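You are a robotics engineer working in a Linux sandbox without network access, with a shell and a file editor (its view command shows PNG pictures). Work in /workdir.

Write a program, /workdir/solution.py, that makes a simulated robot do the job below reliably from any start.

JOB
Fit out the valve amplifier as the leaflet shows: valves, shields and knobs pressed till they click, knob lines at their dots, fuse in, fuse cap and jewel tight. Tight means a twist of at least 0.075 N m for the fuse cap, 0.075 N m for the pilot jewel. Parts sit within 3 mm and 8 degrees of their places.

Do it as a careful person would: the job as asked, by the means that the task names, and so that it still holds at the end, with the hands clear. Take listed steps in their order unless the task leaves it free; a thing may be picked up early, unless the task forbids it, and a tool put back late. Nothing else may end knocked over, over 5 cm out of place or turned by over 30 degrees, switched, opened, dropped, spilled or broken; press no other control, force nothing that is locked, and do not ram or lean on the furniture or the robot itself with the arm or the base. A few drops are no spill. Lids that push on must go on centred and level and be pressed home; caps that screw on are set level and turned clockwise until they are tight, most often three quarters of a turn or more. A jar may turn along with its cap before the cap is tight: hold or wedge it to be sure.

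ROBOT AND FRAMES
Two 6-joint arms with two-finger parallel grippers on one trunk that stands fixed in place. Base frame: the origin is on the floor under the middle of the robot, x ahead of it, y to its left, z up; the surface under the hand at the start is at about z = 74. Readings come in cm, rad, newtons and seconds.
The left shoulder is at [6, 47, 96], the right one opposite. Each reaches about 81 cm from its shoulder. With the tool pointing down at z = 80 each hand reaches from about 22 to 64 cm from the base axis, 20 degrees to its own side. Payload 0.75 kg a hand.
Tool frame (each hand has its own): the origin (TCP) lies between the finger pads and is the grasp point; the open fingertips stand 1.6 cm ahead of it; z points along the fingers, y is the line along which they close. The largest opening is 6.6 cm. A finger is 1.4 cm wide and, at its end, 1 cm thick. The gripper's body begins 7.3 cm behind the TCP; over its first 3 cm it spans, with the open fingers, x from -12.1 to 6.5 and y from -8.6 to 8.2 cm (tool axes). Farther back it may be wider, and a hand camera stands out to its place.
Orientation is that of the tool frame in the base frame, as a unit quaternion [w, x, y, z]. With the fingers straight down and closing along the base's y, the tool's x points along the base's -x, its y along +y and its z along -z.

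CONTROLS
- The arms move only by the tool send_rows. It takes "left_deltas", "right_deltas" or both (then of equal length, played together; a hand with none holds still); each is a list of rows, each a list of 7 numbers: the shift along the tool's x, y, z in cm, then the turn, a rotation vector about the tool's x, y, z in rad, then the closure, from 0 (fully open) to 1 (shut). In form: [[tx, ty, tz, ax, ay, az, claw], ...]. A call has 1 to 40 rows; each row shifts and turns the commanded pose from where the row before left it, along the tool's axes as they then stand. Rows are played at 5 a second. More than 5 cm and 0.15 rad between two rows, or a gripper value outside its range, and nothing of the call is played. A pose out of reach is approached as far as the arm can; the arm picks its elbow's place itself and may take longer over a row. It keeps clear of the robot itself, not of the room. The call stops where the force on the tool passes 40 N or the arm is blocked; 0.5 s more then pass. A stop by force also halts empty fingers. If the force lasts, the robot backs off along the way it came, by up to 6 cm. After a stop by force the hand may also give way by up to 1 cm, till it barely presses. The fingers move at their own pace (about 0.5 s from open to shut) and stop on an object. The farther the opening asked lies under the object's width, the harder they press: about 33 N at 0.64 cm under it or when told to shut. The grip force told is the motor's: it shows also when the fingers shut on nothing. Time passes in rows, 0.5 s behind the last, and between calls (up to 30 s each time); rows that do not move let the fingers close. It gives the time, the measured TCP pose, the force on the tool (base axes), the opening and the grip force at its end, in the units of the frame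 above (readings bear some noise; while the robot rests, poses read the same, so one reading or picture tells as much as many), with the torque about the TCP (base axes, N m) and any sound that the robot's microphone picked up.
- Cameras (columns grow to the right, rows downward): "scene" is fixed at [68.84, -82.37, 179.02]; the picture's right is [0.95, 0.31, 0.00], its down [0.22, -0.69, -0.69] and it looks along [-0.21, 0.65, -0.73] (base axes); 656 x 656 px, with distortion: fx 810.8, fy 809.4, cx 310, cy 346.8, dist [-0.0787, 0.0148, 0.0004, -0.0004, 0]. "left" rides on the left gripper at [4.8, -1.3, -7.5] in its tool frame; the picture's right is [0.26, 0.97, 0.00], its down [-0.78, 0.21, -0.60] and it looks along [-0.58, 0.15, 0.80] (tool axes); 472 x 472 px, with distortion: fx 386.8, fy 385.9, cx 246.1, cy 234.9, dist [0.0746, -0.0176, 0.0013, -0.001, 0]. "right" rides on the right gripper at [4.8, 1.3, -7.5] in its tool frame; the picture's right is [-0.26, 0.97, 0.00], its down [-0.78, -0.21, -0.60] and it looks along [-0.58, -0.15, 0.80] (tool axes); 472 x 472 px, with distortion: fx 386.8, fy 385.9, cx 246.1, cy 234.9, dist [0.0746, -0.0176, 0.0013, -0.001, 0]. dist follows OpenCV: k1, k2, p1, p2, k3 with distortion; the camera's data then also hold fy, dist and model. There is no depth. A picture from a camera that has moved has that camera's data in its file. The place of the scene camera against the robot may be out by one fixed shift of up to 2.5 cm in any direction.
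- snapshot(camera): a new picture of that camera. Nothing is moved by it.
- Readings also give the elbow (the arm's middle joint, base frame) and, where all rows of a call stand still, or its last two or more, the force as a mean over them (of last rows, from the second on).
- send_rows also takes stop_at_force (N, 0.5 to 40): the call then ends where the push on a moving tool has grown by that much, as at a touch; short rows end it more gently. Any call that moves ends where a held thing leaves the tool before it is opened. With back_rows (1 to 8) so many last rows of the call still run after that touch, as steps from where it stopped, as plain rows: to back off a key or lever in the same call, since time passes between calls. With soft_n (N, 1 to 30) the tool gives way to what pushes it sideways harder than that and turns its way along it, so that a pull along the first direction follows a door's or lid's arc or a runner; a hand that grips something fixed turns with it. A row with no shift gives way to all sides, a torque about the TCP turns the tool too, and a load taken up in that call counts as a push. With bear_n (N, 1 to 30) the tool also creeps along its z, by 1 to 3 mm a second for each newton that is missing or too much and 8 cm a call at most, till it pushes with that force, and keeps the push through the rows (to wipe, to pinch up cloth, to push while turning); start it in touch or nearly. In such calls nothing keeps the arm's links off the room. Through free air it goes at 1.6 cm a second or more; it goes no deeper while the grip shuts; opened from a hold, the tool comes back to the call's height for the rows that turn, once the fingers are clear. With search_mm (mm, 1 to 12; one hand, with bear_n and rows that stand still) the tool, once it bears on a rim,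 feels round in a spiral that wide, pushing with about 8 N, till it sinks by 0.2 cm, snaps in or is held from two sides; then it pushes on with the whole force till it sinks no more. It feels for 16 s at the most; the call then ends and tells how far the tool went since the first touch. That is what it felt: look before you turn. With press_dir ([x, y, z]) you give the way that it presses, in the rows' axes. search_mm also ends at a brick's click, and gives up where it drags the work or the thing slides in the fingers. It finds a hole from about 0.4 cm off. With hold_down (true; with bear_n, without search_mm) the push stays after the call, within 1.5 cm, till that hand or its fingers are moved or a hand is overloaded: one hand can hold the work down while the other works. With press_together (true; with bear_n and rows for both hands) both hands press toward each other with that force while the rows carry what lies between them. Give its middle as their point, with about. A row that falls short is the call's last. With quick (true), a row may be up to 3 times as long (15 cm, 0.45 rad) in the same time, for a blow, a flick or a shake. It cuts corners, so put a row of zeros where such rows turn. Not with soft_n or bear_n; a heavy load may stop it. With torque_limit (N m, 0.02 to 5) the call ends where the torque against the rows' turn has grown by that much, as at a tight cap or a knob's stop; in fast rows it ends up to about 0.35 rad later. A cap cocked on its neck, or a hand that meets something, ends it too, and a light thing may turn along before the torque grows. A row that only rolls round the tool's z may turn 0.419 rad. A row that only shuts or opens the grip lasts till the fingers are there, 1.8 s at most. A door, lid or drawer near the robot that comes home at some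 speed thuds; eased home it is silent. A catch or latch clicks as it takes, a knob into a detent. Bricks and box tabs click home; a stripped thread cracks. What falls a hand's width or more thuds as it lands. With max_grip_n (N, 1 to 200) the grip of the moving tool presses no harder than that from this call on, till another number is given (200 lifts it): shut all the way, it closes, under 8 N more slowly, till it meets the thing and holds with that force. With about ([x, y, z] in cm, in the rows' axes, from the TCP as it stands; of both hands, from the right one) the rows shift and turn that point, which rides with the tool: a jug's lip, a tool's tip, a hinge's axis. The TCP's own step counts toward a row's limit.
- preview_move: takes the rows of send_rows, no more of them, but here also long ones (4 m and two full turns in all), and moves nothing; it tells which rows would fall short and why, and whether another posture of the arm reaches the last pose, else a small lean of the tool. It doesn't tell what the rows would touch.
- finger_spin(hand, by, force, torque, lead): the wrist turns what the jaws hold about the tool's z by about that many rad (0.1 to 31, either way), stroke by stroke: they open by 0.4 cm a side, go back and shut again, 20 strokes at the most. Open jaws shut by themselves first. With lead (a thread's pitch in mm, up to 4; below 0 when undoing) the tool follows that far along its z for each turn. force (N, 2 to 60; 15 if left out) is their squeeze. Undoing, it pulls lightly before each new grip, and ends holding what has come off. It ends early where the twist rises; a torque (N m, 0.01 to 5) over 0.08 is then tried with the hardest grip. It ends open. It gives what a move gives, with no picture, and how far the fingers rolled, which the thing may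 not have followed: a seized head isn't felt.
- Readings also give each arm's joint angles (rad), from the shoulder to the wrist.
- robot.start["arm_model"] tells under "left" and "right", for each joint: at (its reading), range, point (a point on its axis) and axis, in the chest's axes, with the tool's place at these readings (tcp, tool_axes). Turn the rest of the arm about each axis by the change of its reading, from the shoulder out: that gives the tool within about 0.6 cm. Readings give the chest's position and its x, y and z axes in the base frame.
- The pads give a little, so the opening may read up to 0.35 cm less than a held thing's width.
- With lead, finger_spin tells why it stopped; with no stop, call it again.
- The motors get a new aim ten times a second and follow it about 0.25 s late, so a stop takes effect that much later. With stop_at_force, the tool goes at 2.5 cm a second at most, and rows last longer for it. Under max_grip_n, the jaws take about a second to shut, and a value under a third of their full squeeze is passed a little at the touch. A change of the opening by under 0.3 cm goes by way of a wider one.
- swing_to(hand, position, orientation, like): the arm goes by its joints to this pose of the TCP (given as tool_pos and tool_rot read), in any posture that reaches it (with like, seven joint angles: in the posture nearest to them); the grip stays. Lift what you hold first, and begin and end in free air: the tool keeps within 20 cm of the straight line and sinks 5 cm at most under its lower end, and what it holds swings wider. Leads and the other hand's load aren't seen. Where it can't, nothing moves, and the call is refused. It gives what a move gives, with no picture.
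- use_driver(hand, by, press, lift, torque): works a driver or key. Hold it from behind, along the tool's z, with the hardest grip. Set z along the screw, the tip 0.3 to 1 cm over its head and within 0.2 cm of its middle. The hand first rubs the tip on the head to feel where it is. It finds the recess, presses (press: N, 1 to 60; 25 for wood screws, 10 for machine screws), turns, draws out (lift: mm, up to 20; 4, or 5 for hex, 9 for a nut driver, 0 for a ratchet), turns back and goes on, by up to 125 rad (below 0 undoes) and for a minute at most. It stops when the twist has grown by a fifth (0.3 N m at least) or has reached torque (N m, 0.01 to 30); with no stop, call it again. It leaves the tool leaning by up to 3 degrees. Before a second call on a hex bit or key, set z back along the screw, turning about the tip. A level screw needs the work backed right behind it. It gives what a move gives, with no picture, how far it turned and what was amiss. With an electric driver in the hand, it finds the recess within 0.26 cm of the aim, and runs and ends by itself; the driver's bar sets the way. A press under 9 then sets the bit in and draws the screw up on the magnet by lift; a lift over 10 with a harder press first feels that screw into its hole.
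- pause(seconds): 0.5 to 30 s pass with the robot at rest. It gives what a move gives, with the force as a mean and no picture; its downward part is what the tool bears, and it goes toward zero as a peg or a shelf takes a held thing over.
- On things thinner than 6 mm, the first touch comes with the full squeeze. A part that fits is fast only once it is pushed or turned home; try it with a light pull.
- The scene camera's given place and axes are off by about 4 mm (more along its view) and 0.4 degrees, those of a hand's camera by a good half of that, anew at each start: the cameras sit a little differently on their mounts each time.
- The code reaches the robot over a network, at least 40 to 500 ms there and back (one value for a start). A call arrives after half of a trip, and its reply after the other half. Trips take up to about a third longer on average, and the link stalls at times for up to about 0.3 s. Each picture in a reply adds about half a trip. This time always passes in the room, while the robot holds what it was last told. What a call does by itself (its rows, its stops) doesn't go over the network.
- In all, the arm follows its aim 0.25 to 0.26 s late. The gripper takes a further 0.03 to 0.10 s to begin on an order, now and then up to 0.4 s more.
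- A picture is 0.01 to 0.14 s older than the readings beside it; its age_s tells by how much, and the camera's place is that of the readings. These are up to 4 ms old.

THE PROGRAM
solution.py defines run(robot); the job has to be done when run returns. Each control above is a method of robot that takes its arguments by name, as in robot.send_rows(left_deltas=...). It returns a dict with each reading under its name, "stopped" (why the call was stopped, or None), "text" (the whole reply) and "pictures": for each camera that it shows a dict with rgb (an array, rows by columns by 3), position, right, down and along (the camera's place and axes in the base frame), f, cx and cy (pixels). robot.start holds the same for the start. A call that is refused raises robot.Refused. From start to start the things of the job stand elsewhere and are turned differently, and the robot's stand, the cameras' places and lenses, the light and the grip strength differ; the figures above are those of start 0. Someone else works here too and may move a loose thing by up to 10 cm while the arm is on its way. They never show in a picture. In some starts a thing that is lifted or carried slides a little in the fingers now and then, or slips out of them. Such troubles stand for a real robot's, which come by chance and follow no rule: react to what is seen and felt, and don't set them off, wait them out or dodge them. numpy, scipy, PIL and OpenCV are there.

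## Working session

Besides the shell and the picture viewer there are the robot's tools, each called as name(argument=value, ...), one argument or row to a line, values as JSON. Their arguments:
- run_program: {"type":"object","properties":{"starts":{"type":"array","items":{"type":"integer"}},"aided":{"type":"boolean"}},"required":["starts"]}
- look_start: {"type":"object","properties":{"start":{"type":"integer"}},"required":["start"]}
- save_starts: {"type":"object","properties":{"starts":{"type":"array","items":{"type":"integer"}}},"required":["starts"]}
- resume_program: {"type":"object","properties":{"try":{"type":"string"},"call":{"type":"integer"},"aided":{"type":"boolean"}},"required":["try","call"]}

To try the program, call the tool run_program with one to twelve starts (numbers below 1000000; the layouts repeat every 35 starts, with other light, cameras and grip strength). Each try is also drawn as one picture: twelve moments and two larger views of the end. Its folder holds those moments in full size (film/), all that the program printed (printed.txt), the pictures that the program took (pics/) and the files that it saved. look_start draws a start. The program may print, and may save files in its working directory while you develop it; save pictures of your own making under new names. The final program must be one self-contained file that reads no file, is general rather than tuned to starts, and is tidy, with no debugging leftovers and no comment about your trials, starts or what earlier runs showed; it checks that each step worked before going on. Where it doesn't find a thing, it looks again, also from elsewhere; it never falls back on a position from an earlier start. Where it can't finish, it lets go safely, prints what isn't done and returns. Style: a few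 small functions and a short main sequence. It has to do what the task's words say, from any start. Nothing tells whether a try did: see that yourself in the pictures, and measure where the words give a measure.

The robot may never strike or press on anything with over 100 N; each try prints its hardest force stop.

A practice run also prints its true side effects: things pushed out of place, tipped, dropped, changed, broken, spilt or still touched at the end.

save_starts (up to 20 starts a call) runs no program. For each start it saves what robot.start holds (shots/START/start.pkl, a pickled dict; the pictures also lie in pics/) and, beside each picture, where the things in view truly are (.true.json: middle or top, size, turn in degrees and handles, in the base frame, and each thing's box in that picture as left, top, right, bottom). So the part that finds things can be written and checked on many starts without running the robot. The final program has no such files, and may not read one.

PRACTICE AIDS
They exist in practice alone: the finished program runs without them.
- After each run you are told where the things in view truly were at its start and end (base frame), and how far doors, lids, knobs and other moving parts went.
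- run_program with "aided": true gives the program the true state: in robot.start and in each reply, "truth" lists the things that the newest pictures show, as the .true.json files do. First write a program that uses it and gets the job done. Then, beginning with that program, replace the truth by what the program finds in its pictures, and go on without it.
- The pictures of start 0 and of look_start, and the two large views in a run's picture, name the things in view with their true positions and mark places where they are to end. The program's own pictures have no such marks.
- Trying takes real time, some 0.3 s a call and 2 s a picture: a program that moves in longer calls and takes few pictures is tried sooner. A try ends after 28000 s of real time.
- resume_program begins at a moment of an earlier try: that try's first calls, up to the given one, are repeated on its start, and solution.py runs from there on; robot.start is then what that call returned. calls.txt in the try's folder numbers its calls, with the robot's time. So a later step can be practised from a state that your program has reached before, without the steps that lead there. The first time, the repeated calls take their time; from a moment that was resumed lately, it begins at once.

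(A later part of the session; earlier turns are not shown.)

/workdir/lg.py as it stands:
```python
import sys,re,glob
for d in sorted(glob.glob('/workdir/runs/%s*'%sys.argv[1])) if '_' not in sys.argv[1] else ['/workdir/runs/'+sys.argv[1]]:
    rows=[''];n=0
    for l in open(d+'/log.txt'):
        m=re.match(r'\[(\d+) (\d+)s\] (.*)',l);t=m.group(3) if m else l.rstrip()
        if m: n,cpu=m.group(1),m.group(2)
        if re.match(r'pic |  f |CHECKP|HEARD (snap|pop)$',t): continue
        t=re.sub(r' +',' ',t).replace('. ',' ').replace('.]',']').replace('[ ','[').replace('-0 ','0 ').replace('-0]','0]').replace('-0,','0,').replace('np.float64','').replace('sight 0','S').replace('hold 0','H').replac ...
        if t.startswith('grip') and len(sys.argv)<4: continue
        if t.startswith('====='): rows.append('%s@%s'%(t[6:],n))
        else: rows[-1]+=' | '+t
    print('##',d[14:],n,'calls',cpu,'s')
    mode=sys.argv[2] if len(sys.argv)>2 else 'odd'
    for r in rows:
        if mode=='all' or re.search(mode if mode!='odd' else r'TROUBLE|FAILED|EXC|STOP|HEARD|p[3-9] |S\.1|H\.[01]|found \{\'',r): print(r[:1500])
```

run_program(
  starts=[7,14,16,28,11,20,24,29,5,1,33,4],
  aided=true,
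)

```text
start 7: the program ran to its end; ended at 273 s after 117 calls; force stops 0; side effects: amp power b is still touched; picture: runs/036_start7/film.png
truly, at the start (base frame, cm): amplifier chassis middle [58.9, -20.7, 79.7], turned -44.0 degrees; glass fuse middle [46.7, 4.0, 76.0], turned -45.0 degrees; rectifier valve middle [70.1, 14.3, 75.5], turned 119.0 degrees; power valve middle [48.4, 25.3, 77.9], turned 79.0 degrees; power valve middle [56.9, 14.1, 78.4], turned -45.0 degrees; preamp valve middle [40.0, 20.4, 76.7], turned 155.0 degrees; valve shield middle [49.5, 14.7, 78.7], turned -45.0 degrees; preamp valve middle [50.1, 7.4, 77.6], turned -45.0 degrees; valve shield middle [53.5, 10.7, 78.7], turned -45.0 degrees; preamp valve middle [54.0, 3.4, 77.6], turned -45.0 degrees; valve shield middle [57.4, 6.8, 78.7], turned -45.0 degrees; pointer knob middle [32.7, 6.7, 74.8], turned -84.0 degrees; pointer knob middle [34.4, -3.8, 74.8], turned 28.0 degrees; pointer knob middle [37.2, -7.6, 74.8], turned 148.0 degrees; pointer knob middle [34.7, 13.8, 74.8], turned 39.0 degrees; pointer knob middle [43.3, 0.6, 76.4], turned -45.0 degrees
truly, at the end (base frame, cm): amplifier chassis middle [58.9, -20.7, 79.7], turned -44.0 degrees; glass fuse middle [46.3, 4.0, 76.0], turned -44.0 degrees; rectifier valve middle [70.1, 14.3, 75.5], turned 119.0 degrees; power valve middle [48.4, 25.3, 77.9], turned 79.0 degrees; power valve middle [22.8, 36.4, 103.7], turned 6.0 degrees; preamp valve middle [40.0, 20.4, 76.7], turned 155.0 degrees; valve shield middle [48.9, 14.8, 78.7], turned -44.0 degrees; preamp valve middle [49.6, 7.5, 77.6], turned -44.0 degrees; valve shield middle [52.9, 11.0, 78.7], turned -44.0 degrees; preamp valve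 middle [53.6, 3.6, 77.6], turned -44.0 degrees; valve shield middle [57.0, 7.1, 78.7], turned -44.0 degrees; pointer knob middle [32.7, 6.7, 74.8], turned -84.0 degrees; pointer knob middle [34.4, -3.8, 74.8], turned 28.0 degrees; pointer knob middle [37.2, -7.6, 74.8], turned 148.0 degrees; pointer knob middle [34.7, 13.8, 74.8], turned 39.0 degrees; pointer knob middle [43.0, 0.6, 76.4], turned -44.0 degrees
something is in the way of the power; trying again
something is in the way of the power; trying again
something is in the way of the power; trying again
something is in the way of the power; trying again
something is in the way of the power; trying again

start 14: the program ran to its end; ended at 2583 s after 1440 calls; force stops 0; side effects: none; picture: runs/036_start14/film.png
truly, at the start (base frame, cm): amplifier chassis middle [58.1, -23.1, 79.7], turned -48.0 degrees; glass fuse middle [39.6, -3.1, 76.0], turned -45.0 degrees; rectifier valve middle [61.3, 9.0, 75.5], turned -53.0 degrees; power valve middle [42.1, 19.4, 77.9], turned 53.0 degrees; power valve middle [49.8, 7.1, 78.4], turned -45.0 degrees; preamp valve middle [39.0, 4.2, 77.6], turned -45.0 degrees; valve shield middle [36.5, 13.2, 77.1], turned -153.0 degrees; preamp valve middle [43.0, 0.3, 77.6], turned -45.0 degrees; valve shield middle [46.4, 3.7, 78.7], turned -45.0 degrees; preamp valve middle [47.0, -3.7, 77.6], turned -45.0 degrees; valve shield middle [50.3, -0.3, 78.7], turned -45.0 degrees; pointer knob middle [23.5, -8.2, 75.0], turned 106.0 degrees; pointer knob middle [31.1, -14.8, 75.0], turned -35.0 degrees; pointer knob middle [41.0, -19.2, 74.8], turned -92.0 degrees; pointer knob middle [32.2, -2.5, 76.4], turned -45.0 degrees; pointer knob middle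 [36.2, -6.5, 76.4], turned -45.0 degrees
truly, at the end (base frame, cm): amplifier chassis middle [58.2, -22.3, 79.7], turned -51.0 degrees; rectifier valve middle [60.0, -15.5, 84.5], turned 114.0 degrees; power valve middle [63.1, -19.3, 83.7], turned 21.0 degrees; power valve middle [66.2, -23.0, 83.7], turned -35.0 degrees; valve shield middle [55.7, -18.9, 83.0], turned 169.0 degrees; valve shield middle [60.1, -24.4, 82.9], turned -69.0 degrees; valve shield middle [64.6, -29.8, 82.9], turned -51.0 degrees; pointer knob middle [58.4, -31.6, 80.7], turned -56.0 degrees; pointer knob middle [55.5, -28.2, 80.7], turned -47.0 degrees; pointer knob middle [61.2, -35.1, 80.7], turned -57.0 degrees; pointer knob middle [49.8, -21.2, 80.7], turned -49.0 degrees; pointer knob middle [52.6, -24.7, 80.7], turned -48.0 degrees; fuse cap middle [50.9, -14.1, 82.5], turned 55.0 degrees; pilot jewel middle [46.6, -17.3, 80.9], turned -61.0 degrees
the fingers missed the rectifier; trying again
the fuse did not go in; trying again
the knob came off; trying again
no way to take the cap to its seat; trying again
the fingers missed the jewel; trying again

start 16: the program ran to its end; ended at 2439 s after 1428 calls; force stops 0; side effects: none; picture: runs/036_start16/film.png
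truly, at the start (base frame, cm): amplifier chassis middle [58.4, -14.1, 79.7], turned -49.0 degrees; glass fuse middle [43.1, 7.5, 76.0], turned -45.0 degrees; rectifier valve middle [67.2, 17.4, 75.6], turned 106.0 degrees; power valve middle [49.2, 31.8, 75.6], turned 1.0 degrees; power valve middle [53.3, 17.7, 78.4], turned -45.0 degrees; preamp valve middle [40.9, 27.6, 76.7], turned 57.0 degrees; valve shield middle [46.0, 18.2, 78.7], turned -45.0 degrees; preamp valve middle [46.5, 10.9, 77.6], turned -45.0 degrees; valve shield middle [49.9, 14.3, 78.7], turned -45.0 degrees; preamp valve middle [50.5, 6.9, 77.6], turned -45.0 degrees; valve shield middle [53.9, 10.3, 78.7], turned -45.0 degrees; pointer knob middle [30.1, -1.7, 74.8], turned 19.0 degrees; pointer knob middle [36.3, 0.7, 76.4], turned -45.0 degrees; pointer knob middle [33.5, -7.5, 74.8], turned -40.0 degrees; pointer knob middle [30.7, 12.9, 74.8], turned 59.0 degrees; pointer knob middle [39.7, 4.1, 76.4], turned -45.0 degrees
truly, at the end (base frame, cm): amplifier chassis middle [58.3, -14.2, 79.7], turned -49.0 degrees; rectifier valve middle [59.8, -7.2, 84.4], turned 173.0 degrees; power valve middle [63.2, -10.9, 83.8], turned -79.0 degrees; valve shield middle [55.7, -10.9, 82.9], turned -77.0 degrees; valve shield middle [64.9, -21.4, 82.9], turned -93.0 degrees; pointer knob middle [30.1, -1.7, 74.8], turned 19.0 degrees; pointer knob middle [36.2, 0.6, 76.4], turned -44.0 degrees; pointer knob middle [33.5, -7.5, 74.8], turned -40.0 degrees; pointer knob middle [30.7, 12.9, 74.8], turned 59.0 degrees; pointer knob middle [39.5, 4.1, 76.4], turned -44.0 degrees; fuse cap middle [50.7, -6.2, 82.1], turned -33.0 degrees; pilot jewel middle [46.5, -9.6, 80.9], turned 37.0 degrees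; valve rack middle [44.5, 9.2, 74.8], turned -44.0 degrees; amplifier leaflet middle [88.5, -7.5, 87.3], turned -46.0 degrees
the shield did not go in; trying again
the jewel did not come up; trying again
the jewel is no longer where it was; trying again
the jewel is no longer where it was; trying again
the jewel did not go in; trying again
the fingers missed the jewel; trying again

start 28: the program ran to its end; ended at 3415 s after 1987 calls; force stops 1, the hardest at 40 N; side effects: none; picture: runs/036_start28/film.png
truly, at the start (base frame, cm): amplifier chassis middle [63.0, -16.6, 79.7], turned -50.0 degrees; glass fuse middle [46.7, 4.0, 76.0], turned -45.0 degrees; rectifier valve middle [73.7, 11.9, 78.6], turned 19.0 degrees; power valve middle [54.9, 25.5, 77.9], turned 104.0 degrees; power valve middle [56.9, 14.1, 78.4], turned -45.0 degrees; preamp valve middle [46.1, 11.3, 77.6], turned -45.0 degrees; valve shield middle [42.7, 20.4, 77.1], turned -175.0 degrees; preamp valve middle [50.1, 7.4, 77.6], turned -45.0 degrees; valve shield middle [53.5, 10.7, 78.7], turned -45.0 degrees; preamp valve middle [54.0, 3.4, 77.6], turned -45.0 degrees; valve shield middle [57.4, 6.8, 78.7], turned -45.0 degrees; pointer knob middle [29.4, 4.0, 74.8], turned -73.0 degrees; pointer knob middle [34.2, -3.6, 74.8], turned -80.0 degrees; pointer knob middle [38.6, -8.2, 74.8], turned 158.0 degrees; pointer knob middle [36.0, 11.4, 74.8], turned -147.0 degrees; pointer knob middle [43.3, 0.6, 76.4], turned -45.0 degrees
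truly, at the end (base frame, cm): amplifier chassis middle [63.2, -16.2, 79.7], turned -52.0 degrees; glass fuse middle [56.2, -7.8, 81.2], turned -49.0 degrees; rectifier valve middle [65.2, -9.4, 84.5], turned 87.0 degrees; power valve middle [68.3, -13.3, 83.8], turned 39.0 degrees; power valve middle [71.2, -17.1, 83.7], turned -51.0 degrees; valve shield middle [60.8, -12.9, 82.9], turned 145.0 degrees; preamp valve middle [61.3, -24.5, 80.7], turned -30.0 degrees; valve shield middle [69.4, -23.9, 82.9], turned -69.0 degrees; preamp valve middle [69.4, -23.8, 82.7], turned -50.0 degrees; valve shield middle [56.6, 6.7, 78.7], turned -43.0 degrees; pointer knob middle [29.4, 4.0, 74.8], turned -73.0 degrees; pointer knob middle [34.1, -3.6, 74.8], turned -80.0 degrees; pointer knob middle [38.6, -8.2, 74.8], turned 158.0 degrees; pointer knob middle [36.0, 11.4, 74.8], turned -147.0 degrees; pointer knob middle [42.7, 0.1, 76.4], turned -43.0 degrees; fuse cap middle [56.2, -7.8, 82.2], turned 162.0 degrees
the rectifier is no longer where it was; trying again
the rectifier is no longer where it was; trying again
the rectifier is no longer where it was; trying again
the shield did not go in; trying again
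something is in the way of the shield; trying again
something is in the way of the shield; trying again
the shield did not go in; trying again
the shield is no longer where it was; trying again
the fingers missed the cap; trying again
the jewel does not come tight; trying again
the jewel does not come tight; trying again

start 11: the program ran to its end; ended at 2693 s after 1475 calls; force stops 0; side effects: none; picture: runs/036_start11/film.png
truly, at the start (base frame, cm): amplifier chassis middle [64.5, -8.5, 79.7], turned -43.0 degrees; glass fuse middle [46.7, 11.0, 76.0], turned -45.0 degrees; rectifier valve middle [67.2, 11.7, 78.6], turned -9.0 degrees; power valve middle [49.2, 32.6, 77.9], turned -68.0 degrees; power valve middle [73.3, 24.2, 77.9], turned -46.0 degrees; preamp valve middle [45.3, 26.4, 76.7], turned 10.0 degrees; valve shield middle [49.5, 21.8, 78.7], turned -45.0 degrees; preamp valve middle [50.1, 14.4, 77.6], turned -45.0 degrees; valve shield middle [53.5, 17.8, 78.7], turned -45.0 degrees; preamp valve middle [54.0, 10.5, 77.6], turned -45.0 degrees; valve shield middle [57.4, 13.9, 78.7], turned -45.0 degrees; pointer knob middle [32.9, 2.8, 74.8], turned -22.0 degrees; pointer knob middle [34.5, -0.7, 74.8], turned -118.0 degrees; pointer knob middle [38.0, -3.7, 74.8], turned -34.0 degrees; pointer knob middle [39.3, 11.6, 76.4], turned -45.0 degrees; pointer knob middle [43.3, 7.6, 76.4], turned -45.0 degrees
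truly, at the end (base frame, cm): amplifier chassis middle [64.5, -8.5, 79.7], turned -42.0 degrees; rectifier valve middle [65.3, -1.3, 84.4], turned 25.0 degrees; power valve middle [68.9, -4.8, 83.8], turned -51.0 degrees; power valve middle [72.5, -8.0, 83.7], turned -16.0 degrees; valve shield middle [61.5, -5.5, 82.9], turned -87.0 degrees; valve shield middle [66.7, -10.3, 82.9], turned -87.0 degrees; valve shield middle [71.8, -15.0, 82.9], turned -73.0 degrees; pointer knob middle [69.3, -20.8, 80.7], turned -43.0 degrees; pointer knob middle [59.3, -11.7, 80.7], turned -38.0 degrees; pointer knob middle [56.0, -8.6, 80.7], turned -38.0 degrees; pointer knob middle [65.9, -17.7, 80.7], turned -37.0 degrees; pointer knob middle [62.6, -14.7, 80.7], turned -44.0 degrees; fuse cap middle [56.1, -1.4, 82.1], turned -42.0 degrees; pilot jewel middle [52.3, -5.2, 80.9], turned -26.0 degrees
the shield is no longer where it was; trying again
the knob came off; trying again
the knob did not go in; trying again
the knob is no longer where it was; trying again

start 20: the program ran to its end; ended at 2986 s after 1962 calls; force stops 0; side effects: none; picture: runs/036_start20/film.png
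truly, at the start (base frame, cm): amplifier chassis middle [59.7, -26.3, 79.7], turned -45.0 degrees; glass fuse middle [46.7, -3.1, 76.0], turned -45.0 degrees; rectifier valve middle [64.6, -2.7, 78.6], turned -125.0 degrees; power valve middle [58.4, 18.5, 75.6], turned 120.0 degrees; power valve middle [64.7, 12.5, 75.6], turned -50.0 degrees; preamp valve middle [46.1, 4.2, 77.6], turned -45.0 degrees; valve shield middle [49.5, 7.6, 78.7], turned -45.0 degrees; preamp valve middle [50.1, 0.3, 77.6], turned -45.0 degrees; valve shield middle [53.5, 3.7, 78.7], turned -45.0 degrees; preamp valve middle [54.0, -3.7, 77.6], turned -45.0 degrees; valve shield middle [57.4, -0.3, 78.7], turned -45.0 degrees; pointer knob middle [34.2, -6.5, 76.4], turned 56.0 degrees; pointer knob middle [34.5, -14.3, 74.8], turned 36.0 degrees; pointer knob middle [38.1, -18.4, 74.8], turned -3.0 degrees; pointer knob middle [33.4, 3.4, 74.8], turned -168.0 degrees; pointer knob middle [43.3, -6.5, 76.4], turned -45.0 degrees
truly, at the end (base frame, cm): amplifier chassis middle [59.5, -26.3, 79.7], turned -45.0 degrees; rectifier valve middle [60.6, -19.3, 84.4], turned -61.0 degrees; power valve middle [64.1, -22.8, 83.7], turned -114.0 degrees; power valve middle [67.5, -26.2, 83.7], turned 50.0 degrees; valve shield middle [56.7, -23.2, 82.9], turned -47.0 degrees; valve shield middle [61.6, -28.2, 82.9], turned -60.0 degrees; preamp valve middle [67.8, -36.2, 80.7], turned -52.0 degrees; valve shield middle [66.6, -33.1, 83.0], turned -26.0 degrees; pointer knob middle [54.2, -29.2, 80.7], turned -36.0 degrees; pointer knob middle [59.9, -33.9, 80.6], turned -152.0 degrees; pointer knob middle [63.7, -37.0, 80.4], turned -26.0 degrees; pointer knob middle [51.0, -26.1, 80.7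], turned -49.0 degrees; pointer knob middle [57.4, -32.4, 80.7], turned -44.0 degrees; fuse cap middle [51.4, -18.8, 82.1], turned 178.0 degrees; pilot jewel middle [47.5, -22.5, 80.9], turned 16.0 degrees
the fingers missed the power; trying again
the cap did not go in; trying again
the knob does not point at its dot; trying again

start 24: the program ran to its end; ended at 3719 s after 1987 calls; force stops 0; side effects: amp shield1 on the floor; amp knob1 is still touched; picture: runs/036_start24/film.png
truly, at the start (base frame, cm): amplifier chassis middle [66.9, -13.8, 79.7], turned -40.0 degrees; glass fuse middle [46.7, 4.0, 76.0], turned -45.0 degrees; rectifier valve middle [60.8, 10.2, 79.1], turned -45.0 degrees; power valve middle [42.8, 21.4, 77.9], turned -164.0 degrees; power valve middle [66.5, 12.9, 77.9], turned -82.0 degrees; preamp valve middle [38.4, 14.7, 76.7], turned -126.0 degrees; valve shield middle [49.5, 14.7, 78.7], turned -45.0 degrees; preamp valve middle [50.1, 7.4, 77.6], turned -45.0 degrees; valve shield middle [53.5, 10.7, 78.7], turned -45.0 degrees; preamp valve middle [54.0, 3.4, 77.6], turned -45.0 degrees; valve shield middle [57.4, 6.8, 78.7], turned -45.0 degrees; pointer knob middle [35.9, 1.1, 76.4], turned -45.0 degrees; pointer knob middle [33.3, -4.0, 74.8], turned -37.0 degrees; pointer knob middle [38.2, -11.3, 74.8], turned 177.0 degrees; pointer knob middle [33.9, 8.6, 74.8], turned 27.0 degrees; pointer knob middle [43.3, 0.6, 76.4], turned -45.0 degrees
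truly, at the end (base frame, cm): amplifier chassis middle [66.9, -13.8, 79.7], turned -40.0 degrees; rectifier valve middle [67.4, -6.6, 84.4], turned 35.0 degrees; power valve middle [71.2, -9.8, 83.8], turned 66.0 degrees; power valve middle [74.9, -12.9, 83.7], turned 25.0 degrees; valve shield middle [63.8, -10.9, 82.9], turned -85.0 degrees; preamp valve middle [66.8, -18.2, 80.6], turned 52.0 degrees; valve shield middle [13.7, -24.3, 1.4], turned 157.0 degrees; preamp valve middle [74.4, -20.0, 82.7], turned -39.0 degrees; valve shield middle [69.2, -15.4, 82.9], turned -52.0 degrees; pointer knob middle [35.5, 0.8, 76.4], turned -44.0 degrees; pointer knob middle [23.7, -36.4, 106.5], turned -46.0 degrees; pointer knob middle [36.3, -12.5, 74.8], turned -66.0 degrees; pointer knob middle [58.4, -14.2, 80.7], turned -38.0 degrees; pointer knob middle [42.8, 0.4, 76.4], turned -44.0 degrees; fuse cap middle [58.2, -6.9, 82.1], turned -8.0 degrees; pilot jewel middle [54.6, -10.9, 80.9], turned -22.0 degrees
the shield did not go in; trying again
the shield is no longer where it was; trying again
the fingers missed the shield; trying again
no way to take the shield to its seat; trying again
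the fingers missed the fuse; trying again
the fingers missed the knob; trying again
the knob does not point at its dot; trying again
the knob does not point at its dot; trying again
the knob does not point at its dot; trying again
the knob does not point at its dot; trying again
the knob came off; trying again

start 29: the program ran to its end; ended at 2842 s after 1763 calls; force stops 0; side effects: none; picture: runs/036_start29/film.png
truly, at the start (base frame, cm): amplifier chassis middle [61.5, -12.8, 79.7], turned -44.0 degrees; glass fuse middle [46.7, 11.0, 76.0], turned -45.0 degrees; rectifier valve middle [66.0, 14.0, 78.6], turned -121.0 degrees; power valve middle [54.2, 31.7, 77.9], turned -172.0 degrees; power valve middle [61.1, 29.7, 75.6], turned -46.0 degrees; preamp valve middle [39.7, 27.2, 76.7], turned -136.0 degrees; valve shield middle [49.5, 21.8, 78.7], turned -45.0 degrees; preamp valve middle [50.1, 14.4, 77.6], turned -45.0 degrees; valve shield middle [53.5, 17.8, 78.7], turned -45.0 degrees; preamp valve middle [54.0, 10.5, 77.6], turned -45.0 degrees; valve shield middle [57.4, 13.9, 78.7], turned -45.0 degrees; pointer knob middle [33.4, 12.8, 74.8], turned -128.0 degrees; pointer knob middle [33.7, 2.0, 74.8], turned -125.0 degrees; pointer knob middle [40.9, -3.8, 74.8], turned -96.0 degrees; pointer knob middle [32.2, 17.0, 74.8], turned -129.0 degrees; pointer knob middle [43.3, 7.6, 76.4], turned -45.0 degrees
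truly, at the end (base frame, cm): amplifier chassis middle [61.5, -12.8, 79.7], turned -43.0 degrees; rectifier valve middle [62.4, -5.7, 84.4], turned -153.0 degrees; power valve middle [65.9, -9.2, 83.8], turned -146.0 degrees; power valve middle [69.4, -12.4, 83.8], turned -92.0 degrees; valve shield middle [63.6, -14.6, 82.9], turned -88.0 degrees; valve shield middle [58.6, -9.8, 82.9], turned -74.0 degrees; valve shield middle [68.7, -19.4, 82.9], turned -89.0 degrees; pointer knob middle [53.0, -12.8, 80.7], turned -51.0 degrees; pointer knob middle [62.8, -22.0, 80.7], turned -41.0 degrees; pointer knob middle [66.1, -25.1, 80.7], turned -45.0 degrees; pointer knob middle [56.3, -15.9, 80.7], turned -40.0 degrees; pointer knob middle [59.5, -19.0, 80.7], turned -42.0 degrees; fuse cap middle [53.2, -5.5, 82.1], turned -43.0 degrees; pilot jewel middle [49.3, -9.3, 80.9], turned -29.0 degrees
the power is no longer where it was; trying again
the arm was stopped on its way; trying again
the fingers missed the jewel; trying again
the fingers missed the jewel; trying again
the knob does not point at its dot; trying again
the knob does not point at its dot; trying again
the fingers missed the knob; trying again
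the knob does not point at its dot; trying again

start 5: the program ran to its end; ended at 1468 s after 853 calls; force stops 0; side effects: amp shield2 is still touched; picture: runs/036_start5/film.png
truly, at the start (base frame, cm): amplifier chassis middle [61.0, -13.7, 79.7], turned -47.0 degrees; glass fuse middle [43.1, 7.5, 76.0], turned -45.0 degrees; rectifier valve middle [65.6, 19.3, 75.6], turned -41.0 degrees; power valve middle [53.5, 27.7, 77.9], turned 51.0 degrees; power valve middle [53.3, 17.7, 78.4], turned -45.0 degrees; preamp valve middle [42.6, 14.8, 77.6], turned -45.0 degrees; valve shield middle [42.3, 23.9, 77.1], turned 122.0 degrees; preamp valve middle [46.5, 10.9, 77.6], turned -45.0 degrees; valve shield middle [49.9, 14.3, 78.7], turned -45.0 degrees; preamp valve middle [50.5, 6.9, 77.6], turned -45.0 degrees; valve shield middle [53.9, 10.3, 78.7], turned -45.0 degrees; pointer knob middle [32.4, 4.7, 76.4], turned -45.0 degrees; pointer knob middle [32.9, -4.2, 74.8], turned 168.0 degrees; pointer knob middle [38.9, -7.3, 74.8], turned 176.0 degrees; pointer knob middle [35.8, 8.1, 76.4], turned -45.0 degrees; pointer knob middle [39.7, 4.1, 76.4], turned -45.0 degrees
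truly, at the end (base frame, cm): amplifier chassis middle [61.0, -13.7, 79.7], turned -47.0 degrees; glass fuse middle [42.4, 5.7, 76.0], turned -45.0 degrees; rectifier valve middle [62.4, -6.8, 84.5], turned -100.0 degrees; power valve middle [69.1, -13.8, 83.7], turned 21.0 degrees; power valve middle [65.8, -10.3, 83.7], turned -77.0 degrees; valve shield middle [58.3, -10.4, 82.9], turned 78.0 degrees; preamp valve middle [63.1, -15.5, 82.7], turned -75.0 degrees; valve shield middle [63.1, -15.6, 82.9], turned -48.0 degrees; preamp valve middle [45.1, 12.0, 76.7], turned -146.0 degrees; valve shield middle [25.4, -35.9, 107.3], turned -43.0 degrees; pointer knob middle [31.7, 3.0, 76.4], turned -45.0 degrees; pointer knob middle [32.9, -4.2, 74.8], turned 168.0 degrees; pointer knob middle [37.8, -8.4, 74.8], turned 166.0 degrees; pointer knob middle [35.1, 6.4, 76.4], turned -45.0 degrees; pointer knob middle [39.0, 2.5, 76.4], turned -45.0 degrees; fuse cap middle [31.2, 15.6, 75.1], turned -55.0 degrees
the preamp did not go in; trying again
the preamp is no longer where it was; trying again
the preamp is no longer where it was; trying again
the preamp is no longer where it was; trying again
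the preamp is no longer where it was; trying again
the shield is no longer where it was; trying again
the shield did not go in; trying again
something is in the way of the shield; trying again
something is in the way of the shield; trying again
something is in the way of the shield; trying again
something is in the way of the shield; trying again

start 1: the program ran to its end; ended at 2132 s after 1237 calls; force stops 3, the hardest at 40 N; side effects: none; picture: runs/036_start1/film.png
truly, at the start (base frame, cm): amplifier chassis middle [56.4, -23.4, 79.7], turned -48.0 degrees; glass fuse middle [39.6, -3.1, 76.0], turned -45.0 degrees; rectifier valve middle [59.9, 8.2, 78.6], turned -65.0 degrees; power valve middle [41.8, 23.2, 77.9], turned 86.0 degrees; power valve middle [49.8, 7.1, 78.4], turned -45.0 degrees; preamp valve middle [39.0, 4.2, 77.6], turned -45.0 degrees; valve shield middle [36.6, 15.6, 77.1], turned -166.0 degrees; preamp valve middle [43.0, 0.3, 77.6], turned -45.0 degrees; valve shield middle [46.4, 3.7, 78.7], turned -45.0 degrees; preamp valve middle [47.0, -3.7, 77.6], turned -45.0 degrees; valve shield middle [50.3, -0.3, 78.7], turned -45.0 degrees; pointer knob middle [26.4, -9.4, 75.0], turned 122.0 degrees; pointer knob middle [32.8, -9.9, 76.4], turned -45.0 degrees; pointer knob middle [36.8, -13.9, 76.4], turned -45.0 degrees; pointer knob middle [32.2, -2.5, 76.4], turned -45.0 degrees; pointer knob middle [36.2, -6.5, 76.4], turned -45.0 degrees
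truly, at the end (base frame, cm): amplifier chassis middle [56.8, -21.6, 79.7], turned -55.0 degrees; rectifier valve middle [59.1, -14.9, 84.5], turned -15.0 degrees; power valve middle [61.9, -18.9, 83.8], turned 61.0 degrees; power valve middle [64.7, -22.9, 83.8], turned -23.0 degrees; preamp valve middle [62.6, -29.5, 82.7], turned 138.0 degrees; valve shield middle [54.5, -18.1, 83.0], turned 176.0 degrees; preamp valve middle [58.6, -23.8, 82.8], turned -71.0 degrees; valve shield middle [58.6, -23.8, 82.9], turned -69.0 degrees; valve shield middle [62.6, -29.5, 82.9], turned -54.0 degrees; pointer knob middle [58.9, -34.6, 80.7], turned -54.0 degrees; pointer knob middle [48.5, -20.0, 80.7], turned -52.0 degrees; pointer knob middle [53.7, -27.3, 80.7], turned -52.0 degrees; pointer knob middle [51.1, -23.6, 80.7], turned -51.0 degrees; pointer knob middle [56.3, -31.0, 80.7], turned -52.0 degrees; fuse cap middle [50.1, -12.9, 82.3], turned -178.0 degrees; pilot jewel middle [45.6, -15.9, 80.9], turned -26.0 degrees
the arm was stopped on its way; trying again
the fingers missed the preamp; trying again
the fingers missed the cap; trying again
the knob came off; trying again
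no loose cap was found; trying again
the arm was stopped on its way; trying again
no loose cap was found; trying again

start 33: the program ran to its end; ended at 2223 s after 1193 calls; force stops 3, the hardest at 40 N; side effects: none; picture: runs/036_start33/film.png
truly, at the start (base frame, cm): amplifier chassis middle [55.9, -18.6, 79.7], turned -44.0 degrees; glass fuse middle [39.6, 4.0, 76.0], turned -45.0 degrees; rectifier valve middle [58.2, 8.4, 78.6], turned 18.0 degrees; power valve middle [45.8, 18.1, 78.4], turned -45.0 degrees; power valve middle [49.8, 14.1, 78.4], turned -45.0 degrees; preamp valve middle [37.5, 19.7, 76.7], turned 73.0 degrees; valve shield middle [42.4, 14.7, 78.7], turned -45.0 degrees; preamp valve middle [43.0, 7.4, 77.6], turned -45.0 degrees; valve shield middle [46.4, 10.7, 78.7], turned -45.0 degrees; preamp valve middle [47.0, 3.4, 77.6], turned -45.0 degrees; valve shield middle [50.3, 6.8, 78.7], turned -45.0 degrees; pointer knob middle [23.7, 2.2, 75.0], turned 117.0 degrees; pointer knob middle [30.1, -8.0, 74.8], turned 98.0 degrees; pointer knob middle [33.0, -13.2, 74.8], turned 143.0 degrees; pointer knob middle [32.2, 4.5, 76.4], turned -45.0 degrees; pointer knob middle [36.2, 0.6, 76.4], turned -45.0 degrees
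truly, at the end (base frame, cm): amplifier chassis middle [56.5, -16.7, 79.7], turned -52.0 degrees; rectifier valve middle [58.6, -9.8, 84.5], turned -38.0 degrees; power valve middle [61.5, -13.7, 83.7], turned -111.0 degrees; power valve middle [64.5, -17.5, 83.7], turned -139.0 degrees; valve shield middle [58.4, -18.8, 82.9], turned -21.0 degrees; valve shield middle [54.1, -13.3, 83.0], turned -49.0 degrees; valve shield middle [62.7, -24.3, 82.9], turned -50.0 degrees; pointer knob middle [59.2, -29.5, 80.7], turned -44.0 degrees; pointer knob middle [56.5, -26.0, 80.7], turned -47.0 degrees; pointer knob middle [48.1, -15.4, 80.7], turned -47.0 degrees; pointer knob middle [53.7, -22.5, 80.7], turned -52.0 degrees; pointer knob middle [50.9, -18.9, 80.7], turned -51.0 degrees; fuse cap middle [49.4, -8.3, 82.4], turned -9.0 degrees; pilot jewel middle [45.1, -11.4, 80.9], turned 150.0 degrees
the fingers missed the cap; trying again
the knob came off; trying again
no loose cap was found; trying again
no loose cap was found; trying again
no way to take the cap to its seat; trying again
the jewel is no longer where it was; trying again

start 4: the program ran to its end; ended at 1167 s after 509 calls; force stops 1, the hardest at 47 N; side effects: none; picture: runs/036_start4/film.png
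truly, at the start (base frame, cm): amplifier chassis middle [62.6, -18.5, 79.7], turned -51.0 degrees; rectifier valve middle [70.1, 13.0, 78.6], turned -97.0 degrees; power valve middle [59.2, 25.2, 75.6], turned -35.0 degrees; power valve middle [64.7, 18.3, 77.9], turned 116.0 degrees; preamp valve middle [46.1, 11.3, 77.6], turned -45.0 degrees; valve shield middle [49.5, 14.7, 78.7], turned -45.0 degrees; preamp valve middle [50.1, 7.4, 77.6], turned -45.0 degrees; valve shield middle [53.5, 10.7, 78.7], turned -45.0 degrees; preamp valve middle [54.0, 3.4, 77.6], turned -45.0 degrees; valve shield middle [64.1, 0.1, 77.1], turned -3.0 degrees; pointer knob middle [33.9, -5.4, 74.8], turned 34.0 degrees; pointer knob middle [39.9, -2.8, 76.4], turned -45.0 degrees; pointer knob middle [42.7, -7.6, 76.4], turned -8.0 degrees; pointer knob middle [39.3, 4.5, 76.4], turned -45.0 degrees; pointer knob middle [43.3, 0.6, 76.4], turned -45.0 degrees; fuse cap middle [42.7, 7.9, 76.7], turned -45.0 degrees
truly, at the end (base frame, cm): amplifier chassis middle [62.6, -18.5, 79.7], turned -51.0 degrees; glass fuse middle [47.2, -1.3, 76.0], turned -51.0 degrees; rectifier valve middle [64.4, -11.7, 84.5], turned 55.0 degrees; power valve middle [67.5, -15.5, 83.8], turned -117.0 degrees; power valve middle [70.5, -19.3, 83.8], turned 116.0 degrees; preamp valve middle [44.3, 5.8, 76.6], turned -85.0 degrees; valve shield middle [51.2, 9.1, 78.7], turned -52.0 degrees; preamp valve middle [60.2, -15.1, 82.7], turned -58.0 degrees; valve shield middle [51.1, 4.3, 77.0], turned -107.0 degrees; preamp valve middle [53.4, -6.6, 76.6], turned 129.0 degrees; valve shield middle [64.2, -0.1, 77.1], turned -4.0 degrees; pointer knob middle [33.5, -5.9, 74.8], turned 27.0 degrees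; pointer knob middle [39.8, -7.3, 76.4], turned -51.0 degrees; pointer knob middle [42.1, -12.4, 76.4], turned -14.0 degrees; pointer knob middle [40.3, -0.5, 76.4], turned -57.0 degrees; pointer knob middle [43.5, -4.2, 76.4], turned -53.0 degrees
the rectifier is no longer where it was; trying again
the rectifier is no longer where it was; trying again
the arm was stopped on its way; trying again
the rectifier is no longer where it was; trying again
the preamp is no longer where it was; trying again
the preamp is no longer where it was; trying again
the preamp is no longer where it was; trying again
the cap is in the way and cannot be moved; trying again
the cap is in the way and cannot be moved; trying again
the cap is in the way and cannot be moved; trying again
the cap is in the way and cannot be moved; trying again
the cap is in the way and cannot be moved; trying again
the cap is in the way and cannot be moved; trying again
the cap is in the way and cannot be moved; trying again
the cap is in the way and cannot be moved; trying again
the cap is in the way and cannot be moved; trying again
```

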